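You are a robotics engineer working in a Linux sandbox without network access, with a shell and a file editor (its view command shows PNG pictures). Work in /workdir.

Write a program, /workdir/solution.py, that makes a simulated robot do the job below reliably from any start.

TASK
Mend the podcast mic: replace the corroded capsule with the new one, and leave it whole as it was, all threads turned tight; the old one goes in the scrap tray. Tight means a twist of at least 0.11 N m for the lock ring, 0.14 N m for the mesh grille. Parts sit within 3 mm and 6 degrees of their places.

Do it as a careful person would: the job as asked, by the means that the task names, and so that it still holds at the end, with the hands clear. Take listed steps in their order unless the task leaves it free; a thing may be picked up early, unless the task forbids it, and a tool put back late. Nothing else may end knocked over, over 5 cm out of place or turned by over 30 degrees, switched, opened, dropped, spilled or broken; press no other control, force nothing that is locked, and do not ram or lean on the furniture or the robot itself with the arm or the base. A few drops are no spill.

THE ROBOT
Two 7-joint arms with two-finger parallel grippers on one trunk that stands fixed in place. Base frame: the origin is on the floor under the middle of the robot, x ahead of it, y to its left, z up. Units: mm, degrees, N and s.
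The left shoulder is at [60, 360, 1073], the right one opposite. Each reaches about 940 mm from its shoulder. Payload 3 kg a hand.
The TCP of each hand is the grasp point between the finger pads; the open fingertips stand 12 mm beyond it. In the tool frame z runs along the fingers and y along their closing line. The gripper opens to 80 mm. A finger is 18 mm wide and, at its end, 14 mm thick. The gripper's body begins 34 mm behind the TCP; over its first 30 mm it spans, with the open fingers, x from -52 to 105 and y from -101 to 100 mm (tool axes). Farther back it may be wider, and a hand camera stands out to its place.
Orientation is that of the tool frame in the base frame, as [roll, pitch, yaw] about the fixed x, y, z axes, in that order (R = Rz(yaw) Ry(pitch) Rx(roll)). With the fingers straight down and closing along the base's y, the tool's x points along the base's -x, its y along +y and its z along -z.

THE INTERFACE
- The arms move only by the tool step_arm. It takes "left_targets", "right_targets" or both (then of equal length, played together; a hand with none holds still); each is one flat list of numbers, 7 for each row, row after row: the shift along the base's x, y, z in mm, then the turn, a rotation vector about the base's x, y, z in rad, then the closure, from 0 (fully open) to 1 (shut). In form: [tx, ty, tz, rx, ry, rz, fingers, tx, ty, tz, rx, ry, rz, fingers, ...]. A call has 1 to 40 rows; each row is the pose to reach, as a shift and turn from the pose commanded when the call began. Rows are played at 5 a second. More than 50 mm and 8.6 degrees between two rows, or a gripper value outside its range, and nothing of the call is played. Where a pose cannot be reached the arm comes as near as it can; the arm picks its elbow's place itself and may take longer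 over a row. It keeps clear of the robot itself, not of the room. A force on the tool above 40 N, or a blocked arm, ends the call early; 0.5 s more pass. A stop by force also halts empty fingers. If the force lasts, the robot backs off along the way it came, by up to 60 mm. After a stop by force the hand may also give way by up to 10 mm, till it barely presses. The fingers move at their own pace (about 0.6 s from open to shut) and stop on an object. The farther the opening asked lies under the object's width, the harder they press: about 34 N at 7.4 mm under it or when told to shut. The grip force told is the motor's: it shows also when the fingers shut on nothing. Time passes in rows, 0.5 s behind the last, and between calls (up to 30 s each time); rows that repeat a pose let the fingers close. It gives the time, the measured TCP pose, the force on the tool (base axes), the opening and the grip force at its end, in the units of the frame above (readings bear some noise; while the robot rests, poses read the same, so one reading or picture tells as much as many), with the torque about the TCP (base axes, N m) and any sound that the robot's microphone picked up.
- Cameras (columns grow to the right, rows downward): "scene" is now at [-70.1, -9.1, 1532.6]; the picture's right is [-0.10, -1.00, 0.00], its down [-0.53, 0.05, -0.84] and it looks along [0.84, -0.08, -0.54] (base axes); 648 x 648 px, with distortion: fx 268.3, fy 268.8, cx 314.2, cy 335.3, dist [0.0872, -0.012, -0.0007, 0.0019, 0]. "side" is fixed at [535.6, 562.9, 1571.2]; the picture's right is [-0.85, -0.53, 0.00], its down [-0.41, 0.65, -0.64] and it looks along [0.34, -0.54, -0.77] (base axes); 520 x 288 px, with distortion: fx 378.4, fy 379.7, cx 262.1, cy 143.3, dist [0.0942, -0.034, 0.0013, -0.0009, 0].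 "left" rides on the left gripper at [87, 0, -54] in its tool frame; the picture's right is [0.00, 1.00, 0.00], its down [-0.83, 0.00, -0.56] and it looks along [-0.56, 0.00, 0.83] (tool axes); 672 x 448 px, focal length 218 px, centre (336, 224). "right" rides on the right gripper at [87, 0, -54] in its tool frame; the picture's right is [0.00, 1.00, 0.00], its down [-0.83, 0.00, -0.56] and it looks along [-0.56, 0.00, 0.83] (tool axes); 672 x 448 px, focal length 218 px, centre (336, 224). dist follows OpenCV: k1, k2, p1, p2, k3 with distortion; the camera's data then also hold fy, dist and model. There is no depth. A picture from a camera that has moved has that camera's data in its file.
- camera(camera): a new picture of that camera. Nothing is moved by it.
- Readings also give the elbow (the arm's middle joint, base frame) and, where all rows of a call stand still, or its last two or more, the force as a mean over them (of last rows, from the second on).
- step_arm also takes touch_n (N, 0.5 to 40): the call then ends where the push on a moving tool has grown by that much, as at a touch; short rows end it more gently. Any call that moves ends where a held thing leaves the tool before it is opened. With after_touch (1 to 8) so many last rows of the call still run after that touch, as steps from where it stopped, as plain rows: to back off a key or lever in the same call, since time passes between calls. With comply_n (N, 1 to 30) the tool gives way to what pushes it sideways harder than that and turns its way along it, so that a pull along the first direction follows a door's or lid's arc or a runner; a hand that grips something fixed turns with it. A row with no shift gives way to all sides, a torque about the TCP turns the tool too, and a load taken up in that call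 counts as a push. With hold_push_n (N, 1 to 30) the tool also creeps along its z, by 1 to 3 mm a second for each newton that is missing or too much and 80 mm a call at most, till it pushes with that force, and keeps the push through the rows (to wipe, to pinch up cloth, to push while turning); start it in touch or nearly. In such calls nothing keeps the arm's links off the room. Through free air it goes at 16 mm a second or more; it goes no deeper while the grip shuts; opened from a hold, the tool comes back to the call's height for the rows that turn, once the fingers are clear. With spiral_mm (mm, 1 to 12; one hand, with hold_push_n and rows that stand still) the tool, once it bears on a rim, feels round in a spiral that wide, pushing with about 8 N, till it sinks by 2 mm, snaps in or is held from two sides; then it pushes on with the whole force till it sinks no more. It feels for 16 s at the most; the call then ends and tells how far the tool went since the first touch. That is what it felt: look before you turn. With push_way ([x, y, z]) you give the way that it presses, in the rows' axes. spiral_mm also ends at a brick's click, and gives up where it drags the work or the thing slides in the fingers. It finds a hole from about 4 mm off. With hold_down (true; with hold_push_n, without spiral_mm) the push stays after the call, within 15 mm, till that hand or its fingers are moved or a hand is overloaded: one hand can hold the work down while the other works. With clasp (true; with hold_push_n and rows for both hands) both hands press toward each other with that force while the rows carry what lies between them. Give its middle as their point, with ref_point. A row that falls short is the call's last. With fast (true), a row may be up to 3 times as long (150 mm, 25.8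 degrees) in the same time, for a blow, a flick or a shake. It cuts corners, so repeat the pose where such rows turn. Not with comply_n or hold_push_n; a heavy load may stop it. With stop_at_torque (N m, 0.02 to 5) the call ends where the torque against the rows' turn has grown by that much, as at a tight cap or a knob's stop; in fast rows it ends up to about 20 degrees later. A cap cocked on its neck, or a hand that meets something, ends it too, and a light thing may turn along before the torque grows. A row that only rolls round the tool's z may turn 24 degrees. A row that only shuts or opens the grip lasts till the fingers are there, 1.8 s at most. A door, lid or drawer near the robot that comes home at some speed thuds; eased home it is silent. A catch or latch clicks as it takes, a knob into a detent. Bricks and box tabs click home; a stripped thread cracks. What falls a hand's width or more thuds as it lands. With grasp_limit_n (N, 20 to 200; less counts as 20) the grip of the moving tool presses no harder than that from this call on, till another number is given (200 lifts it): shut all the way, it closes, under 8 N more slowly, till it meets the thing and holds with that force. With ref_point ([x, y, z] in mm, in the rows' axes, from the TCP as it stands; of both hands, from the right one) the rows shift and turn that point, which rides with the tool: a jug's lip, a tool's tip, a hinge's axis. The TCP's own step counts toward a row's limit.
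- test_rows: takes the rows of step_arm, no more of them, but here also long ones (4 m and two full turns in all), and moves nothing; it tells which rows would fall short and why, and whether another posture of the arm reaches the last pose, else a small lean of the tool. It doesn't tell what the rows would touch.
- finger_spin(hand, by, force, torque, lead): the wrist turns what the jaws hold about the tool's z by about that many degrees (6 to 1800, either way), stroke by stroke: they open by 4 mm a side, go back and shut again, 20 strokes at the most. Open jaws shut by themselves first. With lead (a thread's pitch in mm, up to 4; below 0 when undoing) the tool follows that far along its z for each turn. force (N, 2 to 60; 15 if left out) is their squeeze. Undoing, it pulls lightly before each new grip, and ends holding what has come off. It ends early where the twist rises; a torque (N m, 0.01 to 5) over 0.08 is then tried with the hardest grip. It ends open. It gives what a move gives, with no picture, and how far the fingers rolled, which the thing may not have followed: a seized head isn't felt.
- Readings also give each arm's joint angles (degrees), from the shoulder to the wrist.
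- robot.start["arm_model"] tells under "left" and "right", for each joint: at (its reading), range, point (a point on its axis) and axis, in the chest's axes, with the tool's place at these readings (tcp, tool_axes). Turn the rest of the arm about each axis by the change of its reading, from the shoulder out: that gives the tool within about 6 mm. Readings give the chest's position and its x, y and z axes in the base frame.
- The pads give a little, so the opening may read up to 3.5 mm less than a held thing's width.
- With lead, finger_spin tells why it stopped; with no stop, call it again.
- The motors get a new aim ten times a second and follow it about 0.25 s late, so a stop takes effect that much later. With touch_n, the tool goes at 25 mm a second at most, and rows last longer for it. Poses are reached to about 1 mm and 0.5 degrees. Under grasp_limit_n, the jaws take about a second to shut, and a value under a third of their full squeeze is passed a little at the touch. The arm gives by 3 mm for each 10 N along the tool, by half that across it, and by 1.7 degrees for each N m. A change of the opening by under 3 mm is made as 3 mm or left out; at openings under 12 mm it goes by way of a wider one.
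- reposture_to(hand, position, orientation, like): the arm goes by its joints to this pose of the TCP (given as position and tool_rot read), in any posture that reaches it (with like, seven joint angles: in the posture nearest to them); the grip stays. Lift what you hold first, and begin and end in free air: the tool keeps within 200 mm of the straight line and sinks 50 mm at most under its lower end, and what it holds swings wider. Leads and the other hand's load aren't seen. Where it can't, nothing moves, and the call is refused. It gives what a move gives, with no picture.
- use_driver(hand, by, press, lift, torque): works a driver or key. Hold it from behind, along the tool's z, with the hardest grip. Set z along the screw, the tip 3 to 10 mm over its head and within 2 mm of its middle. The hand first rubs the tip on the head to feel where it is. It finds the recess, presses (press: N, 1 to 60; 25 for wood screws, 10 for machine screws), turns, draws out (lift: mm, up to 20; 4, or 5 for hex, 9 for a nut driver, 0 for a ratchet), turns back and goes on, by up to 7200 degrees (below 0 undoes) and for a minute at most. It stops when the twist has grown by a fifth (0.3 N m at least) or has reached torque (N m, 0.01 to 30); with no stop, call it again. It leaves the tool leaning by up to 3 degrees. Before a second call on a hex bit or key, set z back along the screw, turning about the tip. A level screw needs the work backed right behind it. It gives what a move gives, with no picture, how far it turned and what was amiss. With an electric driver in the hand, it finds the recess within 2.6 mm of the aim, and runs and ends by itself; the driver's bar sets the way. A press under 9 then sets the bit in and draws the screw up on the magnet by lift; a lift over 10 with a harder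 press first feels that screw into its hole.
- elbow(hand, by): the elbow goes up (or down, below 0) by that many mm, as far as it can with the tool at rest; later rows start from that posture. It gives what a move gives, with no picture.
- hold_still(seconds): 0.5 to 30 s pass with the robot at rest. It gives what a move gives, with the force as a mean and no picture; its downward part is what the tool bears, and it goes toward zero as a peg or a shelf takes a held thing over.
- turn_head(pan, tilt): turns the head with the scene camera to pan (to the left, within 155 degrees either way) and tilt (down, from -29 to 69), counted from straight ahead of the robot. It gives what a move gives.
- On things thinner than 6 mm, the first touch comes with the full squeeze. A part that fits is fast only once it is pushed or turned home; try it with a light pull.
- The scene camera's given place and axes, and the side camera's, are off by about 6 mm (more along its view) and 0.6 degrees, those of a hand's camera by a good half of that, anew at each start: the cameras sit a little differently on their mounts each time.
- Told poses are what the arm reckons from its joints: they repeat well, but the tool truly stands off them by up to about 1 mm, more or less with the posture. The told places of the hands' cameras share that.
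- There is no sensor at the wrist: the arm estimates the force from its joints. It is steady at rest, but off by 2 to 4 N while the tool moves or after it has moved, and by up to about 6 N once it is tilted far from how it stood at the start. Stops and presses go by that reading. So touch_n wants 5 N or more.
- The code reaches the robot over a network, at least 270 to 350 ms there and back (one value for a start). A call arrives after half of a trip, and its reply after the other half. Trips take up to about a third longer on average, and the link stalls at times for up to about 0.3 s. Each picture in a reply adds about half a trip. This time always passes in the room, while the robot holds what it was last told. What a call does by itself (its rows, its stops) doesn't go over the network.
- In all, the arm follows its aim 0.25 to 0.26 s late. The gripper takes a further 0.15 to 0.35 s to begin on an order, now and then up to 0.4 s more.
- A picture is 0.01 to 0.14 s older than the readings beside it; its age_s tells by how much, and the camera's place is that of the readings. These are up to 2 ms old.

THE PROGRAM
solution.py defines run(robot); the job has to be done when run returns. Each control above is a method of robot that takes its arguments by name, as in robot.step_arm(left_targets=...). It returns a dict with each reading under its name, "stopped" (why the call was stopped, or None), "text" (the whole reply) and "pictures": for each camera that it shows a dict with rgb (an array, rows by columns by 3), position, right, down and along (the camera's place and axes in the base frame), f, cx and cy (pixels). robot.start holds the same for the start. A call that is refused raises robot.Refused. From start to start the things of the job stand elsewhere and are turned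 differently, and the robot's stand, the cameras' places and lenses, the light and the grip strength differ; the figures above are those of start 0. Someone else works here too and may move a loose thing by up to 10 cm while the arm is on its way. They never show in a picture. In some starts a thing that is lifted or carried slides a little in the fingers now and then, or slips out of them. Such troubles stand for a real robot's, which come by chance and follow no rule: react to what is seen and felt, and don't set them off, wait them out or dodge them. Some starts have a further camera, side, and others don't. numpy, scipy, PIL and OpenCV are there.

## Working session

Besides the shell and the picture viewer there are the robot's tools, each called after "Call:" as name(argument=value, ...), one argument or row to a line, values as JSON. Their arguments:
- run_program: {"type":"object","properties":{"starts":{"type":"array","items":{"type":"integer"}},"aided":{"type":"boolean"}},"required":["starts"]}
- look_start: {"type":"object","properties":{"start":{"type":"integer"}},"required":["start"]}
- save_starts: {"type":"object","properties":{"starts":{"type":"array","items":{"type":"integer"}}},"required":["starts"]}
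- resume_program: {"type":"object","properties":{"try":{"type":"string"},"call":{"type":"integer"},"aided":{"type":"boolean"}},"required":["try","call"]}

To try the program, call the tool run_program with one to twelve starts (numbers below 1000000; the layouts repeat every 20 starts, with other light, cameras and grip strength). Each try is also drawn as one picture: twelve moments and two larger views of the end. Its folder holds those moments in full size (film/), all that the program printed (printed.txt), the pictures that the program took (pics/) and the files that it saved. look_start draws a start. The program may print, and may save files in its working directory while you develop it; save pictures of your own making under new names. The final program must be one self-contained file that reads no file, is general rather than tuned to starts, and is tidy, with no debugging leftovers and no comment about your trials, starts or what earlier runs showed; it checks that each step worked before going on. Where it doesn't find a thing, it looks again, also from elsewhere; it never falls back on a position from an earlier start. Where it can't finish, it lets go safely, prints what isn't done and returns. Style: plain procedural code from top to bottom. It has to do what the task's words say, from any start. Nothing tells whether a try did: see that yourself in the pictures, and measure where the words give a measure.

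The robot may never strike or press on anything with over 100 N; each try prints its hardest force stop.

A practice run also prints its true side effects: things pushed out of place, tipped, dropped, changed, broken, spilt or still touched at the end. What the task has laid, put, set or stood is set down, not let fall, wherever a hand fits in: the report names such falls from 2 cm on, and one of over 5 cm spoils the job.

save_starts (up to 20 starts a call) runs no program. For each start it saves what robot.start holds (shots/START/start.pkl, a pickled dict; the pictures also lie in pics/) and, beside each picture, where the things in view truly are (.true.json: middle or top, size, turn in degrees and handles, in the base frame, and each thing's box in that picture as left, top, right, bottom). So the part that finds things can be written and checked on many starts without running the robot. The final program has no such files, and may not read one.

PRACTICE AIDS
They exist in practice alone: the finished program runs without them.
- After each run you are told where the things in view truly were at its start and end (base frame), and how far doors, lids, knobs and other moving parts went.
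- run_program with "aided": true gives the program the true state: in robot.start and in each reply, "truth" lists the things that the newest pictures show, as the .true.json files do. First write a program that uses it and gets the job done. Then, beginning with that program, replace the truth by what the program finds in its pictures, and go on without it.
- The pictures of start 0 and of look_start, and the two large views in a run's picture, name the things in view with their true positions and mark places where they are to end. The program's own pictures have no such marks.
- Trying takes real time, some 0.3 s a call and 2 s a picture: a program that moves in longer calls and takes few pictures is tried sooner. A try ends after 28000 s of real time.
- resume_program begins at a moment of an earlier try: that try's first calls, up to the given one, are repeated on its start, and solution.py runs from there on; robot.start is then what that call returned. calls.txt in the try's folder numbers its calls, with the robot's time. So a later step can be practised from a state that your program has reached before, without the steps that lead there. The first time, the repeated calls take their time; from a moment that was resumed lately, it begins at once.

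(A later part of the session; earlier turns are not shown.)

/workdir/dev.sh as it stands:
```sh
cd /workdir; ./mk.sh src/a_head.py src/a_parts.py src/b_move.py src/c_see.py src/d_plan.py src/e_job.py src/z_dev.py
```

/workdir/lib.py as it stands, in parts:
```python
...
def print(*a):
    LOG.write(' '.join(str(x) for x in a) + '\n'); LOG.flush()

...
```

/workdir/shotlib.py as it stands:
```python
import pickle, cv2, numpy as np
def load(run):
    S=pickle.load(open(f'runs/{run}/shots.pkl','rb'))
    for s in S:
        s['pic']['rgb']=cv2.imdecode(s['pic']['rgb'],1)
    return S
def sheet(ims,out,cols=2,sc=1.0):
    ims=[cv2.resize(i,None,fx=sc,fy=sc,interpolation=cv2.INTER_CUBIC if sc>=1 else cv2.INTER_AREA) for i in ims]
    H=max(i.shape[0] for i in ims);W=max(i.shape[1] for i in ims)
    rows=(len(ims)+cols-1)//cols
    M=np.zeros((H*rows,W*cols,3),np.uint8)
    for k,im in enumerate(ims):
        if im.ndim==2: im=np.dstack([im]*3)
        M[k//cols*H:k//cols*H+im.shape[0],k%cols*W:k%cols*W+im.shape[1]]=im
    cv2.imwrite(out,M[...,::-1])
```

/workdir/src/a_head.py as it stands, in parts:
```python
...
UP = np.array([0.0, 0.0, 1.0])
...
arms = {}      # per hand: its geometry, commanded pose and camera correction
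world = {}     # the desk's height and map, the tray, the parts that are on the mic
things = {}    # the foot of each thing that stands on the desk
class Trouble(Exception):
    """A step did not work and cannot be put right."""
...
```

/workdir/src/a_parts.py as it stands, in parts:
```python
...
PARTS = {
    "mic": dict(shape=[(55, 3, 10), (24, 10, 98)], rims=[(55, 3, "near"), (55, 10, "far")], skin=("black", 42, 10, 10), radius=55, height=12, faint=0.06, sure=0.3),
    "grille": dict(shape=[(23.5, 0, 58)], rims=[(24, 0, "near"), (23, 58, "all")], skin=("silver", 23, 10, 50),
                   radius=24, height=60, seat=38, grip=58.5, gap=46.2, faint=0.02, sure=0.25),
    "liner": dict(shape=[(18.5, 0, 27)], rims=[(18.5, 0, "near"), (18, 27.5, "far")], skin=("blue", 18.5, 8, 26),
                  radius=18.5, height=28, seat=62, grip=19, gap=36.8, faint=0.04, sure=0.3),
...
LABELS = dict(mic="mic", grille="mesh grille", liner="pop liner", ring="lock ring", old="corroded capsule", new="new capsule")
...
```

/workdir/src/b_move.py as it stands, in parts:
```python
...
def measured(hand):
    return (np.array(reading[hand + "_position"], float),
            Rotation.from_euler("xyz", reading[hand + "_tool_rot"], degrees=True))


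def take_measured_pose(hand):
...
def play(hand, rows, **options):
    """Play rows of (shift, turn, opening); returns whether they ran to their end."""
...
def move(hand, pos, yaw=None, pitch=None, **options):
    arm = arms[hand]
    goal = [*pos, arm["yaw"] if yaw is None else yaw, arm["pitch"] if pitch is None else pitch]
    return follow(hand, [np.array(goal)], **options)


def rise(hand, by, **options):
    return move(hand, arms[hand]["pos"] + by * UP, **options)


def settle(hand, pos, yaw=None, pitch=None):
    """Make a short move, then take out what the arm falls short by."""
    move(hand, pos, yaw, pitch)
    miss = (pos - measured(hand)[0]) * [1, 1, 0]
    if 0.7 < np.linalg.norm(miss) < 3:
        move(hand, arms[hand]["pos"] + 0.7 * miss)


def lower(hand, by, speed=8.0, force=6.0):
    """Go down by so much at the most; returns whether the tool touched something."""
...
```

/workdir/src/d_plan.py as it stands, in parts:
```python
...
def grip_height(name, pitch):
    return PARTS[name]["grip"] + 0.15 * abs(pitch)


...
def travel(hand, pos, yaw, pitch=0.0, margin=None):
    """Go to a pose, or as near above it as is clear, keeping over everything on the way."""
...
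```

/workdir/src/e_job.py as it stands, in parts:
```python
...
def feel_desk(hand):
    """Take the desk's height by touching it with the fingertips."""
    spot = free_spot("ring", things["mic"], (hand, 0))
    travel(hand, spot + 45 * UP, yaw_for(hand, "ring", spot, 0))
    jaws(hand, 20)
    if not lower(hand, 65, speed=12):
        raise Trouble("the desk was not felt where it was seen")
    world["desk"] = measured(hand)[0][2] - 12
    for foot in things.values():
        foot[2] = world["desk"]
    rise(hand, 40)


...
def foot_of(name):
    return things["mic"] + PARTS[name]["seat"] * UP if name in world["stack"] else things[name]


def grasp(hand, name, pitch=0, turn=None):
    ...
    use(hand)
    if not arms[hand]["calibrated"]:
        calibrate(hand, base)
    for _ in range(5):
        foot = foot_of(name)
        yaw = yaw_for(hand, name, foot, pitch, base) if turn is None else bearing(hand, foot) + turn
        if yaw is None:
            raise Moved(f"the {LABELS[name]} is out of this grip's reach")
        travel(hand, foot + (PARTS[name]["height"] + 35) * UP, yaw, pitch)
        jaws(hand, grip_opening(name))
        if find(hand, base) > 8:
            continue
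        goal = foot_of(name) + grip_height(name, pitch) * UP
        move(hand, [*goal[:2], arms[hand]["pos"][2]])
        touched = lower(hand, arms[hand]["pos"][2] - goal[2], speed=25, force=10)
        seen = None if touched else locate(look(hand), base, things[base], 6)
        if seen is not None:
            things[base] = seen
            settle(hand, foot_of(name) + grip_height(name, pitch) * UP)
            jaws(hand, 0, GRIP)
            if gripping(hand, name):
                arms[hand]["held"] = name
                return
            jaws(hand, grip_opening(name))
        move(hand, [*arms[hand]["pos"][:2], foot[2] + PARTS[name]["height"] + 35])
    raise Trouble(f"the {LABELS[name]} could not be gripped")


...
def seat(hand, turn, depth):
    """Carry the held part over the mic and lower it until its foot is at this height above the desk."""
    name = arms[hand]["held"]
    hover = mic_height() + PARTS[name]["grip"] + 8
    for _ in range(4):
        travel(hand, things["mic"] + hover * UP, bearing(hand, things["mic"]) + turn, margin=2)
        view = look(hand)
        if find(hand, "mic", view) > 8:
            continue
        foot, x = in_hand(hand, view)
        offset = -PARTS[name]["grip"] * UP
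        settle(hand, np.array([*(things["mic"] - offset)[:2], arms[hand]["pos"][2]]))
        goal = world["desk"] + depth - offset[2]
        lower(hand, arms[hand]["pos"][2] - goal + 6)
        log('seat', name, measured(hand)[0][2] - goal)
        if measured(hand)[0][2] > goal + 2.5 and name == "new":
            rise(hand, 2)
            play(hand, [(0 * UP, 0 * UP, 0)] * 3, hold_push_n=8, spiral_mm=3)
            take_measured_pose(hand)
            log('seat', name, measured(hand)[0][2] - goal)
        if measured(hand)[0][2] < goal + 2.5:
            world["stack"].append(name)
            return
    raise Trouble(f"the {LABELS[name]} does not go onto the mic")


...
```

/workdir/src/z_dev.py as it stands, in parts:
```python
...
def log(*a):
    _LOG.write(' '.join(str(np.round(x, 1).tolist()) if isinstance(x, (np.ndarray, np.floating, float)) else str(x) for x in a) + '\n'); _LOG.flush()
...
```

View /workdir/pics/a.png

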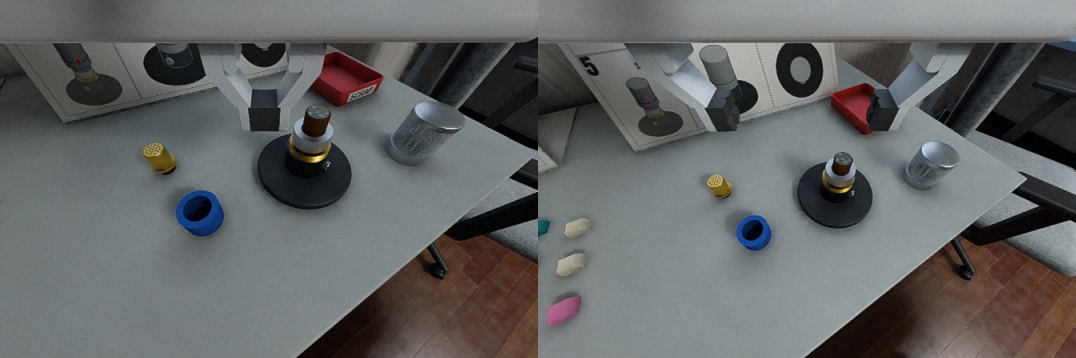

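```bash
cd /workdir; python3 - <<'E'
s=open('src/e_job.py').read()
s=s.replace('measured(hand)[0][2] - 12\n','measured(hand)[0][2] - 13.2\n')
s=s.replace('''        travel(hand, foot + (PARTS[name]["height"] + 35) * UP, yaw, pitch)
''','''        travel(hand, foot + (PARTS[name]["height"] + (30 if base == "mic" else 65)) * UP, yaw, pitch)
''')
s=s.replace('''        move(hand, [*goal[:2], arms[hand]["pos"][2]])
        touched =''','''        move(hand, goal + (PARTS[name]["height"] - PARTS[name]["grip"] + 22) * UP)
        touched =''')
s=s.replace('''            things[base] = seen
            settle(hand, foot_of(name) + grip_height(name, pitch) * UP)
''','''            if np.linalg.norm(seen - things[base]) > 3:
                things[base] = seen
            settle(hand, foot_of(name) + grip_height(name, pitch) * UP)
''')
i=s.index('''        lower(hand, arms[hand]["pos"][2] - goal + 6)'''); j=s.index('''    raise Trouble(f"the {LABELS[name]} does not go onto the mic")''')
s=s[:i]+'''        before = np.inf
        while True:
            lower(hand, arms[hand]["pos"][2] - goal + 6, force=5)
            above = measured(hand)[0][2] - goal
            log('seat', name, above)
            if above < 2.5:
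                world["stack"].append(name)
                return
            if above > before - 1:
                break
            before = above
            play(hand, [(0 * UP, 0 * UP, 0)] * 2, hold_push_n=6, spiral_mm=3)
            take_measured_pose(hand)
            rise(hand, 1)
'''+s[j:]
open('src/e_job.py','w').write(s)
E
sed -i 's/shape=\[(55, 3, 10), (24, 10, 98)\], rims=\[(55, 3, "near"), (55, 10, "far")\]/shape=[(55, 2.5, 9.5), (24, 10, 98)], rims=[(55, 2.5, "near"), (55, 9.5, "far")]/' src/a_parts.py
./dev.sh
```

```text
(no output)
```

Call:
run_program(
  starts=[0,1,2,7],
  aided=true,
)

```text
start 0: the program ran to its end; ended at 782 s after 396 calls; force stops 0; side effects: none; picture: runs/025_start0/film.png
truly, at the start (base frame, mm): podcast mic middle [829.0, 137.0, 768.0], turned -48.0 degrees; new capsule middle [844.0, 271.0, 757.0], turned 54.0 degrees; pop liner middle [829.0, 137.0, 816.0], turned -48.0 degrees; mesh grille middle [829.0, 137.0, 808.0], turned -48.0 degrees; pod scrap top [860.0, -30.0, 744.0], turned -90.0 degrees; scrap tray middle [860.0, -30.0, 754.0], turned -90.0 degrees; pink keycap middle [750.0, 462.0, 746.0], turned -90.0 degrees; cream keycap middle [725.0, 510.0, 746.0], turned -90.0 degrees
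truly, at the end (base frame, mm): podcast mic middle [829.0, 137.0, 768.0], turned -46.0 degrees; new capsule middle [829.0, 137.0, 803.0], turned 14.0 degrees; pop liner middle [829.0, 136.0, 817.0], turned -46.0 degrees; lock ring middle [829.0, 137.0, 796.0], turned -71.0 degrees; mesh grille middle [829.0, 137.0, 808.0], turned 71.0 degrees; corroded capsule middle [854.0, -29.0, 761.0], turned -66.0 degrees; pod scrap top [860.0, -30.0, 744.0], turned -90.0 degrees; cream keycap middle [725.0, 510.0, 746.0], turned -90.0 degrees; pink keycap middle [750.0, 462.0, 746.0], turned -90.0 degrees; pink keycap middle [775.0, 510.0, 746.0], turned -90.0 degrees
done

start 1: the program ran to its end; ended at 596 s after 307 calls; force stops 0; side effects: none; picture: runs/025_start1/film.png
truly, at the start (base frame, mm): podcast mic middle [818.0, 183.0, 768.0], turned -114.0 degrees; new capsule middle [661.0, 205.0, 757.0], turned 30.0 degrees; pop liner middle [818.0, 183.0, 816.0], turned -114.0 degrees; lock ring middle [818.0, 183.0, 795.0], turned -114.0 degrees; mesh grille middle [818.0, 183.0, 808.0], turned -114.0 degrees; pod scrap top [810.0, -30.0, 744.0], turned -90.0 degrees; pink keycap middle [700.0, 462.0, 746.0], turned -90.0 degrees; cream keycap middle [675.0, 510.0, 746.0], turned -90.0 degrees; cream keycap middle [750.0, 462.0, 746.0], turned -90.0 degrees; scrap tray middle [810.0, -30.0, 754.0], turned -90.0 degrees; pink keycap middle [725.0, 510.0, 746.0], turned -90.0 degrees; cream keycap middle [800.0, 462.0, 746.0], turned -90.0 degrees; cream keycap middle [775.0, 510.0, 746.0], turned -90.0 degrees; black knob middle [670.0, 615.0, 748.0], turned -90.0 degrees; teal keycap middle [825.0, 510.0, 746.0], turned -90.0 degrees
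truly, at the end (base frame, mm): podcast mic middle [818.0, 182.0, 768.0], turned -114.0 degrees; new capsule middle [817.0, 182.0, 803.0], turned 16.0 degrees; pop liner middle [818.0, 182.0, 818.0], turned -113.0 degrees; lock ring middle [818.0, 182.0, 797.0], turned -177.0 degrees; mesh grille middle [818.0, 182.0, 808.0], turned -4.0 degrees; corroded capsule middle [810.0, -33.0, 761.0], turned -128.0 degrees; pod scrap top [810.0, -30.0, 744.0], turned -90.0 degrees; cream keycap middle [675.0, 510.0, 746.0], turned -90.0 degrees; pink keycap middle [700.0, 462.0, 746.0], turned -90.0 degrees; black knob middle [670.0, 615.0, 748.0], turned -90.0 degrees; pink keycap middle [725.0, 510.0, 746.0], turned -90.0 degrees; cream keycap middle [750.0, 462.0, 746.0], turned -90.0 degrees; black knob middle [670.0, 670.0, 748.0], turned -90.0 degrees; cream keycap middle [775.0, 510.0, 746.0], turned -90.0 degrees; cream keycap middle [800.0, 462.0, 746.0], turned -90.0 degrees
done

start 2: the program ran to its end; ended at 33 s after 22 calls; force stops 1, the hardest at 62 N; side effects: none; picture: runs/025_start2/film.png
truly, at the start (base frame, mm): podcast mic middle [759.0, 85.0, 768.0], turned -73.0 degrees; new capsule middle [884.0, 78.0, 757.0], turned 177.0 degrees; pop liner middle [759.0, 85.0, 816.0], turned -73.0 degrees; lock ring middle [759.0, 85.0, 795.0], turned -73.0 degrees; mesh grille middle [759.0, 85.0, 808.0], turned -73.0 degrees; pod scrap top [810.0, -80.0, 744.0], turned -90.0 degrees; pink keycap middle [700.0, 412.0, 746.0], turned -90.0 degrees; cream keycap middle [675.0, 460.0, 746.0], turned -90.0 degrees; pink keycap middle [725.0, 460.0, 746.0], turned -90.0 degrees; cream keycap middle [750.0, 412.0, 746.0],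 turned -90.0 degrees; black knob middle [670.0, 565.0, 748.0], turned -90.0 degrees; scrap tray middle [810.0, -80.0, 754.0], turned -90.0 degrees; cream keycap middle [775.0, 460.0, 746.0], turned -90.0 degrees; cream keycap middle [800.0, 412.0, 746.0], turned -90.0 degrees; black knob middle [670.0, 620.0, 748.0], turned -90.0 degrees; teal keycap middle [825.0, 460.0, 746.0], turned -90.0 degrees
truly, at the end (base frame, mm): podcast mic middle [759.0, 85.0, 768.0], turned -73.0 degrees; new capsule middle [884.0, 78.0, 757.0], turned 177.0 degrees; pop liner middle [759.0, 85.0, 816.0], turned -73.0 degrees; lock ring middle [759.0, 85.0, 795.0], turned -73.0 degrees; mesh grille middle [759.0, 85.0, 808.0], turned -73.0 degrees; pod scrap top [810.0, -80.0, 744.0], turned -90.0 degrees; scrap tray middle [810.0, -80.0, 754.0], turned -90.0 degrees; pink keycap middle [700.0, 412.0, 746.0], turned -90.0 degrees; cream keycap middle [750.0, 412.0, 746.0], turned -90.0 degrees; cream keycap middle [675.0, 460.0, 746.0], turned -90.0 degrees; cream keycap middle [800.0, 412.0, 746.0], turned -90.0 degrees; pink keycap middle [725.0, 460.0, 746.0], turned -90.0 degrees; cream keycap middle [775.0, 460.0, 746.0], turned -90.0 degrees; teal keycap middle [825.0, 460.0, 746.0], turned -90.0 degrees
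Not done: the mic, the new capsule and the scrap tray were not all found

start 7: the program ran to its end; ended at 771 s after 379 calls; force stops 0; side effects: none; picture: runs/025_start7/film.png
truly, at the start (base frame, mm): podcast mic middle [809.0, -107.0, 768.0], turned -126.0 degrees; new capsule middle [807.0, 79.0, 757.0], turned -21.0 degrees; pop liner middle [809.0, -107.0, 816.0], turned -126.0 degrees; mesh grille middle [809.0, -107.0, 808.0], turned -126.0 degrees; pod scrap top [810.0, -280.0, 744.0], turned -90.0 degrees; cream keycap middle [675.0, 260.0, 746.0], turned -90.0 degrees; pink keycap middle [700.0, 212.0, 746.0], turned -90.0 degrees; pink keycap middle [725.0, 260.0, 746.0], turned -90.0 degrees; black knob middle [670.0, 365.0, 748.0], turned -90.0 degrees; cream keycap middle [750.0, 212.0, 746.0], turned -90.0 degrees; cream keycap middle [775.0, 260.0, 746.0], turned -90.0 degrees; black knob middle [670.0, 420.0, 748.0], turned -90.0 degrees; cream keycap middle [800.0, 212.0, 746.0], turned -90.0 degrees; scrap tray middle [810.0, -280.0, 754.0], turned -90.0 degrees; teal keycap middle [825.0, 260.0, 746.0], turned -90.0 degrees
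truly, at the end (base frame, mm): podcast mic middle [810.0, -107.0, 768.0], turned -109.0 degrees; new capsule middle [810.0, -107.0, 803.0], turned -66.0 degrees; pop liner middle [810.0, -106.0, 816.0], turned -108.0 degrees; lock ring middle [810.0, -107.0, 795.0], turned 13.0 degrees; mesh grille middle [810.0, -107.0, 810.0], turned 173.0 degrees; corroded capsule middle [808.0, -279.0, 761.0], turned -115.0 degrees; pod scrap top [810.0, -280.0, 744.0], turned -90.0 degrees; black knob middle [670.0, 420.0, 748.0], turned -90.0 degrees; black knob middle [670.0, 365.0, 748.0], turned -90.0 degrees; cream keycap middle [675.0, 260.0, 746.0], turned -90.0 degrees; keypad base middle [760.0, 465.0, 757.0], turned -90.0 degrees; pink keycap middle [725.0, 260.0, 746.0], turned -90.0 degrees; pink keycap middle [700.0, 212.0, 746.0], turned -90.0 degrees
done
```

```bash
cd /workdir; ./LL 025_start2 | cut -c1-220; for s in 0 1 7; do echo S$s; ./LL 025_start$s '^seat|twist<screw|turned|SLIP|cam.*screw_on.*\[|spiral' | cut -c1-170; done
```

```text
#1 1.8 survey l [600,229.4,979.5] [179.9,15,179.7] F [-0.6,1.2,0.1] Mz -0.2 gap 80.1 0.2 j 9 134 20
#2 4.0 survey r [600.5,-130.9,980.1] [179.9,15.2,179.8] F [0.7,-0.6,1.8] Mz 0.0 gap 80.1 0.1 j 7 127 34
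#3 cam0 l survey
#4 cam1 r survey
   loc new 450 None
   loc new 450 None
#5 12.5 survey l [539.6,360.4,979.9] [-179.9,15.2,179.7] F [-0.4,-0.8,0] Mz -0.2 gap 80.1 0.0 j 0 149 -1
#6 14.3 survey r [539.9,-0.8,979.7] [180,15.2,179.9] F [1,1.8,0.7] Mz -0.2 gap 80.1 0.1 j 11 123 52
#7 cam2 l survey
#8 cam3 r survey
   loc new 450 None
   loc new 450 None
   loc new 450 None
   loc new 450 None
#9 survey l[543.7,181,978.2] y-178 F[-1.1,4.9,-0.7] M-0.3 g80.1 ['STOP 7 (right hand): the force on the tool passed its limit at 62 N (the readings are fr
#10 20.1 survey r [546.4,-278.4,978.3] [176.4,15.5,178.9] F [0.6,1,0.7] Mz 0.0 gap 80.1 0.0 j -1 147 8
#11 cam4 l survey
#12 cam5 r survey
   loc new 450 None
   loc new 450 None
   loc new 450 None
   loc new 450 None
   loc new 450 None
   loc new 450 None
#13 23.2 survey l [650.8,230.1,980.2] [177.6,15,179.9] F [-1.2,-0.5,0.7] Mz -0.2 gap 80.1 0.1 j 12 123 24
#14 25.0 survey r [656.4,-147.4,977.3] [176.7,15.3,178.8] F [-0.1,-1.4,0.8] Mz 0.1 gap 80.1 0.1 j 3 119 25
#15 cam6 l survey
#16 cam7 r survey
   loc new 450 None
   loc new 450 None
   loc new 450 None
   loc new 450 None
   loc new 450 None
   loc new 450 None
   loc new 450 None
   loc new 450 None
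TROUBLE the mic,the new capsule and the scrap tray were not all found
#17 cam8 l
#18 28.6 rise l [649.9,230,1050.4] [177.7,15.2,180] F [0.1,1.6,0.3] Mz -0.2 gap 80.1 0.0 j 12 120 20
#19 cam9 l
#20 cam10 r
#21 31.9 rise r [656.7,-146.7,1047.6] [176.6,15.5,178.8] F [1.2,-1.4,1] Mz 0.0 gap 80.1 0.0 j 4 115 23
#22 cam11 r
S0
seat new 0.1
seat ring 0.0
#269 twist<screw_o l[809,142.9,804.7] y-1 F[-0.6,-1.4,3.5] M0.1 g35.4 
#275 twist<screw_o l[808.6,142.8,804.4] y-1 F[-5.8,2,4.3] M-0.1 g35.4 
#281 twist<screw_o l[809.2,142.7,803.5] y-1 F[-0.3,-1.6,2.6] M0.1 g35.4 
#287 twist<screw_o l[809.2,142.9,803] y119 F[0.8,-1.2,1.4] M0.0 g35.4 ['STOP 21 (left hand): the torque grew by the amount asked; M']
turned 839.6
#294 twist<screw_o l[809.3,142.4,803.2] y-146 F[-4.6,0.7,6.3] M-0.0 g35.4 
seat liner 1.4
seat grille 4.0
#337 seat<screw_o l[808.9,141.4,840] y-121 F[-2.7,0.3,0.3] M-0.0 g46.0 ['the left tool went since the first touch: [0,-0.1,0]','STOP 2 (left hand): it sank a
seat grille 0.3
#341 twist<screw_o l[810.6,142.4,839.3] y-1 F[3.3,0.8,1.1] M0.0 g46.0 
#348 twist<screw_o l[809.7,142.4,838.1] y-1 F[5.9,-0.3,1.2] M0.0 g46.0 
#354 twist<screw_o l[809.5,142.4,837.3] y-1 F[-0.1,-1.3,3.3] M0.1 g46.0 
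#360 twist<screw_o l[809.1,142.4,836.8] y-1 F[-1.4,-1.5,3.3] M-0.1 g46.0 
#366 twist<screw_o l[809.6,142,836.6] y135 F[-0.6,0.2,0.1] M-0.1 g46.0 ['STOP 19 (left hand): the torque grew by the amount asked; M']
turned 1063.6
#373 twist<screw_o l[809.5,142,836.6] y-140 F[-0.3,-1.5,1] M-0.0 g47.1 ['STOP 14 (left hand): the torque grew by the amount asked; M']
S1
seat new 0.2
seat ring 0.8
#204 twist<screw_o l[818.5,182.6,805.2] y2 F[3,1,3.8] M-0.1 g36.0 
#210 twist<screw_o l[817.1,182.6,803.7] y2 F[-5.6,2.2,7] M0.1 g35.4 
#217 twist<screw_o l[817.2,182.5,803.5] y-166 F[-1.1,-0.5,1.1] M0.1 g35.4 ['STOP 9 (left hand): the torque grew by the amount asked; M']
turned 527.6
#224 twist<screw_o l[817.8,182.3,803] y-143 F[-2,0.9,6.8] M0.1 g36.4 
seat liner 1.2
seat grille 0.2
#268 twist<screw_o l[818.4,182.8,838.1] y2 F[2,0.8,3.2] M-0.1 g46.6 
#274 twist<screw_o l[817.9,182.6,837.7] y2 F[0.3,1.8,4] M0.0 g46.6 
#280 twist<screw_o l[818.4,182.5,837.2] y2 F[2.3,1.3,2.9] M0.0 g46.4 
#286 twist<screw_o l[818.2,182.4,836.4] y2 F[0.2,2.4,4.5] M-0.1 g46.4 
#292 twist<screw_o l[817.6,182.7,836.1] y135 F[-0.7,0,0.6] M-0.0 g46.1 ['STOP 19 (left hand): the torque grew by the amount asked; M']
turned 1067.2
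#299 twist<screw_o l[816.9,181.1,836.1] y-123 F[-2.4,-1.1,2.1] M-0.3 g47.2 ['STOP 5 (left hand): the torque grew by the amount asked; M']
S7
seat new 9.7
#223 seat<fit r[802,-106.6,812.9] y-161 F[2.3,-2.6,0.4] M0.2 g21.8 ['the right tool went since the first touch: [1.3,-0.6,-10]','STOP 2 (right hand): it sa
seat new -0.2
#247 cam45 r seat<screw_on {'ring': [801,-106,835,19,0]}
seat ring 18.0
#250 seat<screw_o r[798.9,-105.4,809.8] y4 F[-0.3,-1.2,1] M0.1 g35.5 ['the right tool went since the first touch: [-2,0.4,-13]','STOP 2 (right hand): it sa
seat ring 0.2
#254 twist<screw_o r[799.4,-105.6,804.4] y124 F[2,-1.5,2.2] M0.2 g35.5 
#261 twist<screw_o r[799.6,-104.4,803.8] y124 F[-6.3,0,4.6] M0.1 g35.5 
#267 twist<screw_o r[800,-104.9,803.2] y124 F[-4.5,0.9,4.2] M0.1 g35.5 
#273 twist<screw_o r[800.2,-105.3,802.6] y124 F[-4.8,-0.3,3.3] M0.2 g35.5 
#279 twist<screw_o r[800.6,-105.9,802] y-112 F[2.2,-2.7,0] M-0.1 g35.5 ['STOP 21 (right hand): the torque grew by the amount asked; M']
turned 1075.9
#286 twist<screw_o r[800.7,-105.9,802.5] y-0 F[-0.8,-1.1,0.4] M0.2 g35.9 ['STOP 4 (right hand): the torque grew by the amount asked; M']
#287 cam47 r screw_on<fit {'ring': [800,-106,795,19,0]}
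seat liner -0.1
#327 cam55 r seat<screw_on {'grille': [801,-105,868,-10,0]}
seat grille 4.8
#331 seat<screw_o r[800.3,-105.7,838.8] y4 F[1.9,-1.1,-0.2] M0.2 g46.2 ['the right tool went since the first touch: [-1.1,-2,-4.8]','STOP 2 (right hand): it sa
seat grille -0.1
#335 twist<screw_o r[800.7,-106.3,838.2] y124 F[5.7,-0.3,1.5] M-0.0 g46.2 
#342 twist<screw_o r[800.5,-100.7,837.3] y124 F[0.3,2.3,2.8] M0.1 g46.2 
#349 twist<screw_o r[800.2,-101.1,837.2] y-28 F[2,-1.3,-1.4] M0.2 g46.2 ['STOP 7 (right hand): the torque grew by the amount asked; M']
turned 512.5
#354 cam56 r screw_on<fit {'ring': [801,-102,795,14,0]}
#356 twist<screw_o r[800.2,-101.5,837.3] y-21 F[-2.7,1.2,4.9] M0.2 g46.2 
```

```bash
cd /workdir; W=175 ./L 025_start7 | grep -A22 "^#335 "| cut -c1-170; ./LL 025_start7 "cam.*'mic'"; python3 - <<'E'
from shotlib import *
S=load('025_start7'); last=None
for s in S:
    y=[t['yaw'] for t in s['truth'] if t['name']=='podcast mic']
    if y and y!=last: print(s['call'],s['by'][:2],y,end='; '); last=y
E
```

```text
#335 686.1 twist<screw_on<fit r [800.7,-106.3,838.2] [-179.9,0.5,123.9] F [5.7,-0.3,1.5] Mz -0.0 gap 46.2 26.9 j -9 56 72 {'stop_at_torque': 0.2} 
#336 688.0 jaws<regrip<screw_on r [800.7,-106.3,838.1] [-179.9,0.5,123.9] F [1.4,-1.4,-1.3] Mz 0.0 gap 62.2 0.1 j -9 56 71  
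#337 691.0 twist<regrip<screw_on r [800.2,-106.5,838.3] [-179.8,0.4,4.4] F [-0.7,0.3,-1.9] Mz -0.1 gap 62.2 0.0 j 27 55 -155  
#338 692.1 settle<regrip<screw_on r [800.3,-105.0,838.2] [-179.8,-0.1,3.9] F [-0.3,-1.2,-2.7] Mz 0.2 gap 62.2 0.0 j 27 55 -154  
#339 693.2 settle<regrip<screw_on r [801.3,-104.1,837.9] [-179.8,-0.1,3.9] F [0.0,-1.5,-2.6] Mz 0.2 gap 62.2 0.0 j 27 55 -155  
#340 695.7 jaws<regrip<screw_on r [801.6,-105.5,838.1] [-179.8,-0.1,3.9] F [-2.3,-5.0,-2.4] Mz 0.1 gap 46.2 25.5 j 27 55 -155 {'grasp_limit_n': 30.0} 
#341 696.8 rise<screw_on<fit r [801.5,-105.7,837.9] [-179.7,-0.2,3.9] F [-0.1,-5.1,-1.7] Mz 0.1 gap 46.2 24.9 j 27 55 -155  
#342 707.3 twist<screw_on<fit r [800.5,-100.7,837.3] [-179.9,-0.1,124.3] F [0.3,2.3,2.8] Mz 0.1 gap 46.2 25.1 j -8 54 71 {'stop_at_torque': 0.2} 
#343 709.0 jaws<regrip<screw_on r [800.5,-100.6,837.3] [-179.9,-0.1,124.2] F [1.0,-2.1,0.1] Mz 0.1 gap 62.2 0.0 j -8 54 71  
#344 712.0 twist<regrip<screw_on r [801.5,-104.3,837.8] [-179.9,-0.4,4.4] F [0.1,0.8,-0.8] Mz 0.1 gap 62.2 0.1 j 27 55 -155  
#345 713.1 settle<regrip<screw_on r [801.0,-105.2,837.6] [-179.9,-0.3,3.9] F [-0.5,1.4,-1.3] Mz 0.0 gap 62.2 0.1 j 26 55 -155  
#346 714.2 settle<regrip<screw_on r [800.9,-105.1,837.5] [-179.9,-0.3,3.9] F [-0.6,1.4,-1.3] Mz 0.0 gap 62.2 0.0 j 26 55 -155  
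#347 716.5 jaws<regrip<screw_on r [800.1,-101.6,837.4] [-180.0,-0.3,4.3] F [2.5,3.9,-0.3] Mz 0.0 gap 46.2 25.9 j 26 55 -155 {'grasp_limit_n': 30.0} 
#348 717.6 rise<screw_on<fit r [800.1,-101.5,837.3] [179.9,-0.2,4.3] F [-0.5,2.8,1.3] Mz 0.0 gap 46.2 25.7 j 26 55 -155  
#349 720.7 twist<screw_on<fit r [800.2,-101.1,837.2] [179.9,-0.2,-28.4] F [2.0,-1.3,-1.4] Mz 0.2 gap 46.2 25.9 j 22 55 -124 {'stop_at_torque': 0.2} ['STOP 7 (right hand):
#350 722.1 jaws<regrip<screw_on r [800.2,-101.1,837.2] [179.9,-0.2,-28.4] F [1.5,-1.7,-1.8] Mz 0.1 gap 62.2 0.0 j 22 55 -124  
#351 723.4 twist<regrip<screw_on r [799.9,-101.6,837.1] [179.8,-0.3,4.7] F [1.7,-2.3,-0.9] Mz 0.2 gap 62.2 0.2 j 26 55 -155  
#352 724.4 settle<regrip<screw_on r [800.8,-104.4,837.5] [179.9,0.2,4.2] F [0.6,-1.7,-0.5] Mz 0.1 gap 62.2 0.0 j 26 54 -155  
#353 726.6 jaws<regrip<screw_on r [800.1,-101.8,837.5] [179.8,0.2,4.1] F [1.0,3.8,-1.3] Mz 0.1 gap 46.2 25.8 j 26 54 -155 {'grasp_limit_n': 30.0} 
turned 512.5
#354 cam56 r screw_on<fit {'ring': [801,-102,795,14,0]}
#355 728.7 rise<screw_on<fit r [800.1,-101.7,837.4] [179.8,0.2,4.0] F [-1.8,3.3,4.6] Mz 0.1 gap 46.2 25.8 j 26 54 -155  
#356 733.8 twist<screw_on<fit r [800.2,-101.5,837.3] [179.9,0.0,-20.7] F [-2.7,1.2,4.9] Mz 0.2 gap 46.2 24.7 j 23 54 -131 {'stop_at_torque': 0.25} 
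3 ['look', 'survey'] [-126.0]; 74 ['look', 'comes_free'] [-104.0]; 284 ['look', 'screw_on'] [-103.0]; 354 ['look', 'screw_on'] [-108.0]; 374 ['look', 'find'] [-109.0]; 
```

```bash
cd /workdir; ls; wc -l src/*; cat src/a_head.py src/a_parts.py src/b_move.py
```

```text
L
LL
__pycache__
dev.sh
e1.py
e2.py
exp.sh
lib.py
mk.sh
mont.py
pics
runs
shotlib.py
shots
solution.py
src
start0
summ.py
t1.py
t2.py
v.py
vt.py
   36 src/a_head.py
   17 src/a_parts.py
  157 src/b_move.py
  233 src/c_see.py
  145 src/d_plan.py
  435 src/e_job.py
   10 src/x1.py
   26 src/x_collect.py
   12 src/x_exp.py
   61 src/z_dev.py
 1132 total
"""Replace the corroded capsule of a podcast mic.

The mic is taken apart from the top (grille, pop liner, lock ring, capsule) and
put together again in the reverse order. Lengths are in mm, angles in degrees.
"""
import cv2
import numpy as np
from scipy import ndimage
from scipy.optimize import least_squares
from scipy.spatial.transform import Rotation

HANDS = ("left", "right")
DOWN = Rotation.from_euler("y", 180, degrees=True)
UP = np.array([0.0, 0.0, 1.0])
UPRIGHT = np.eye(3)
CELL = 5.0
CELLS = np.stack(np.meshgrid(np.arange(300, 1200, CELL), np.arange(-700, 850, CELL), indexing="ij"), axis=-1)

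robot = None
reading = {}   # the newest reply of a move
arms = {}      # per hand: its geometry, commanded pose and camera correction
world = {}     # the desk's height and map, the tray, the parts that are on the mic
things = {}    # the foot of each thing that stands on the desk


class Trouble(Exception):
    """A step did not work and cannot be put right."""



class Slipped(Trouble):
    """A part has left the fingers."""


class Moved(Trouble):
    """A thing is no longer where the plan needs it."""
TRAY_SIZE, TRAY_HEIGHT, TRAY_FLOOR = np.array([100.0, 120.0]), 28.0, 4.0
CAPSULE = dict(shape=[(11, 12, 34), (13.5, 10, 12), (9, 0, 10)], rims=[(9, 0, "near"), (13.5, 10, "near"), (10.5, 34, "far")],
               radius=13.5, height=34, seat=46, grip=28, gap=21.9, faint=0.04, sure=0.3)
PARTS = {
    "mic": dict(shape=[(55, 2.5, 9.5), (24, 10, 98)], rims=[(55, 2.5, "near"), (55, 9.5, "far")], skin=("black", 42, 10, 10), radius=55, height=12, faint=0.06, sure=0.3),
    "grille": dict(shape=[(23.5, 0, 58)], rims=[(24, 0, "near"), (23, 58, "all")], skin=("silver", 23, 10, 50),
                   radius=24, height=60, seat=38, grip=58.5, gap=46.2, faint=0.02, sure=0.25),
    "liner": dict(shape=[(18.5, 0, 27)], rims=[(18.5, 0, "near"), (18, 27.5, "far")], skin=("blue", 18.5, 8, 26),
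                  radius=18.5, height=28, seat=62, grip=19, gap=36.8, faint=0.04, sure=0.3),
    "ring": dict(shape=[(18.4, 0, 14)], rims=[(18.4, 0, "near"), (18.4, 14, "all"), (11.6, 14, "all")], skin=("silver", 15, 14, 14),
                 radius=18.5, height=14, seat=48, grip=14.5, gap=35.4, faint=0.025, sure=0.3),
    "old": dict(CAPSULE, skin=("brown", 11, 15, 30)),
    "new": dict(CAPSULE, skin=("gold", 11, 15, 30)),
}
LABELS = dict(mic="mic", grille="mesh grille", liner="pop liner", ring="lock ring", old="corroded capsule", new="new capsule")
GRIP = 30.0
THREAD_TURN, THREAD_PITCH = 1080.0, 1.0

# ---------------------------------------------------------------- moving

def tool(yaw, pitch=0.0):
    """Fingers down with the camera looking along yaw, then tipped that way by pitch."""
    return Rotation.from_euler("yz", [-pitch, yaw], degrees=True) * DOWN


def measured(hand):
    return (np.array(reading[hand + "_position"], float),
            Rotation.from_euler("xyz", reading[hand + "_tool_rot"], degrees=True))


def take_measured_pose(hand):
    arm = arms[hand]
    arm["pos"], arm["rot"] = measured(hand)
    axes = arm["rot"].as_matrix()
    yaw = np.degrees(np.arctan2(-axes[0, 1], axes[1, 1]))
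    arm["yaw"] += (yaw - arm["yaw"] + 180) % 360 - 180
    arm["pitch"] = np.degrees(np.arcsin(-axes[2, 0]))


def set_up_arms():
    reading.update(robot.start)
    chest = np.array(reading["chest position"], float)
    for hand in HANDS:
        model = robot.start["arm_model"][hand]
        point, axis = np.array(model["point"]), np.array(model["axis"])
        to_tcp = np.array(model["tcp"]) - point[5]
        drop = abs(to_tcp @ axis[6])
        arms[hand] = dict(
            shoulder=chest + point[0], drop=drop, offset=np.sqrt(to_tcp @ to_tcp - drop ** 2),
            span=np.linalg.norm(point[3] - point[1]) + np.linalg.norm(point[5] - point[3]),
            sense=np.sign(axis[6][2]), roll=np.sort(np.sign(axis[6][2]) * np.array(model["range"][6])),
            yaw=0.0, opening=80.0, held=None, lens=np.zeros(6), calibrated=False)
        take_measured_pose(hand)


def slack(hand, pos, rot):
    """How much farther the arm could stretch with its tool at this pose."""
    arm = arms[hand]
    along = rot.apply(UP)
    out = pos - arm["drop"] * along - arm["shoulder"]
    axial = out @ along
    return arm["span"] - np.hypot(axial, np.linalg.norm(out - axial * along) - arm["offset"])


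def bearing(hand, xy):
    """The direction from the shoulder to a place."""
    dx, dy = np.asarray(xy)[:2] - arms[hand]["shoulder"][:2]
    return np.degrees(np.arctan2(dy, dx))


def heading(angle):
    return np.array([np.cos(np.radians(angle)), np.sin(np.radians(angle)), 0.0])


def within_reach(hand, pos, rot, spare=8.0):
    """The position, drawn toward the shoulder as far as is needed to reach it."""
    pos = np.array(pos, float)
    for _ in range(20):
        short = spare - slack(hand, pos, rot)
        if short < 0.05:
            break
        pos -= short * heading(bearing(hand, pos))
    return pos


def play(hand, rows, **options):
    """Play rows of (shift, turn, opening); returns whether they ran to their end."""
    flat = [float(v) for shift, turn, opening in rows for v in (*shift, *turn, 1 - opening / 80)]
    reading.update(robot.step_arm(**{hand + "_targets": flat}, **options))
    held = arms[hand]["held"]
    if held and ("left the tool" in str(reading["stopped"]) or not gripping(hand, held)):
        arms[hand]["held"] = None
        take_measured_pose(hand)
        raise Slipped(f"the {LABELS[held]} slipped out of the fingers", hand, held)
    return not reading["stopped"] and "out of reach" not in reading["text"]


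def gripping(hand, name):
    return abs(reading[hand + "_finger_gap"] - PARTS[name]["gap"]) < 4


def pose_of(hand):
    return np.array([*arms[hand]["pos"], arms[hand]["yaw"], arms[hand]["pitch"]])


def follow(hand, poses, step=40.0, **options):
    """Go through poses of (x, y, z, yaw, pitch) in straight lines; returns whether nothing stopped the tool."""
    arm = arms[hand]
    path = [pose_of(hand)]
    for pose in poses:
        way = pose - path[-1]
        count = int(max(np.linalg.norm(way[:3]) / step, np.hypot(*way[3:]) / 7.5)) + 1
        path += list(np.linspace(path[-1], pose, count + 1)[1:])
    for first in range(1, len(path), 20):
        rows = []
        for pose in path[first:first + 20]:
            rot = tool(*pose[3:])
            pos = within_reach(hand, pose[:3], rot, 5.0)
            rows.append((pos - arm["pos"], (rot * arm["rot"].inv()).as_rotvec(), arm["opening"]))
        if not play(hand, rows, **options):
            take_measured_pose(hand)
            return False
        arm.update(pos=pos, rot=rot, yaw=pose[3], pitch=pose[4])
    return True


def move(hand, pos, yaw=None, pitch=None, **options):
    arm = arms[hand]
    goal = [*pos, arm["yaw"] if yaw is None else yaw, arm["pitch"] if pitch is None else pitch]
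    return follow(hand, [np.array(goal)], **options)


def rise(hand, by, **options):
    return move(hand, arms[hand]["pos"] + by * UP, **options)


def settle(hand, pos, yaw=None, pitch=None):
    """Make a short move, then take out what the arm falls short by."""
    move(hand, pos, yaw, pitch)
    miss = (pos - measured(hand)[0]) * [1, 1, 0]
    if 0.7 < np.linalg.norm(miss) < 3:
        move(hand, arms[hand]["pos"] + 0.7 * miss)


def lower(hand, by, speed=8.0, force=6.0):
    """Go down by so much at the most; returns whether the tool touched something."""
    arm = arms[hand]
    before = {key: arm[key] for key in ("pos", "rot", "yaw", "pitch")}
    if rise(hand, -by, step=speed / 5, touch_n=force):
        return False
    if "row's line" in str(reading["stopped"]):
        arm.update(before, pos=np.array([*before["pos"][:2], arm["pos"][2]]))
    return True


def twist(hand, angle, rate=23.0, climb=0.0, **options):
    """Turn the upright tool about its axis while it climbs; returns the angle that it made."""
    arm = arms[hand]
    count = min(int(abs(angle) / rate) + 1, 40)
    joint, yaw = reading[hand + "_joint angles"][6], arm["yaw"]
    rows = [(UP * climb * k, UP * np.radians(angle) * k, arm["opening"]) for k in np.arange(1, count + 1) / count]
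    if play(hand, rows, **options):
        arm.update(pos=arm["pos"] + climb * UP, yaw=yaw + angle,
                   rot=Rotation.from_euler("z", angle, degrees=True) * arm["rot"])
        return angle
    arm["yaw"] += arm["sense"] * (reading[hand + "_joint angles"][6] - joint)
    take_measured_pose(hand)
    return arm["yaw"] - yaw


def jaws(hand, opening, force=None):
    """Open to a width, or shut (0) with a force."""
    arms[hand].update(opening=opening, held=None)
    play(hand, [(0 * UP, 0 * UP, opening)], **({} if force is None else {"grasp_limit_n": force}))
```

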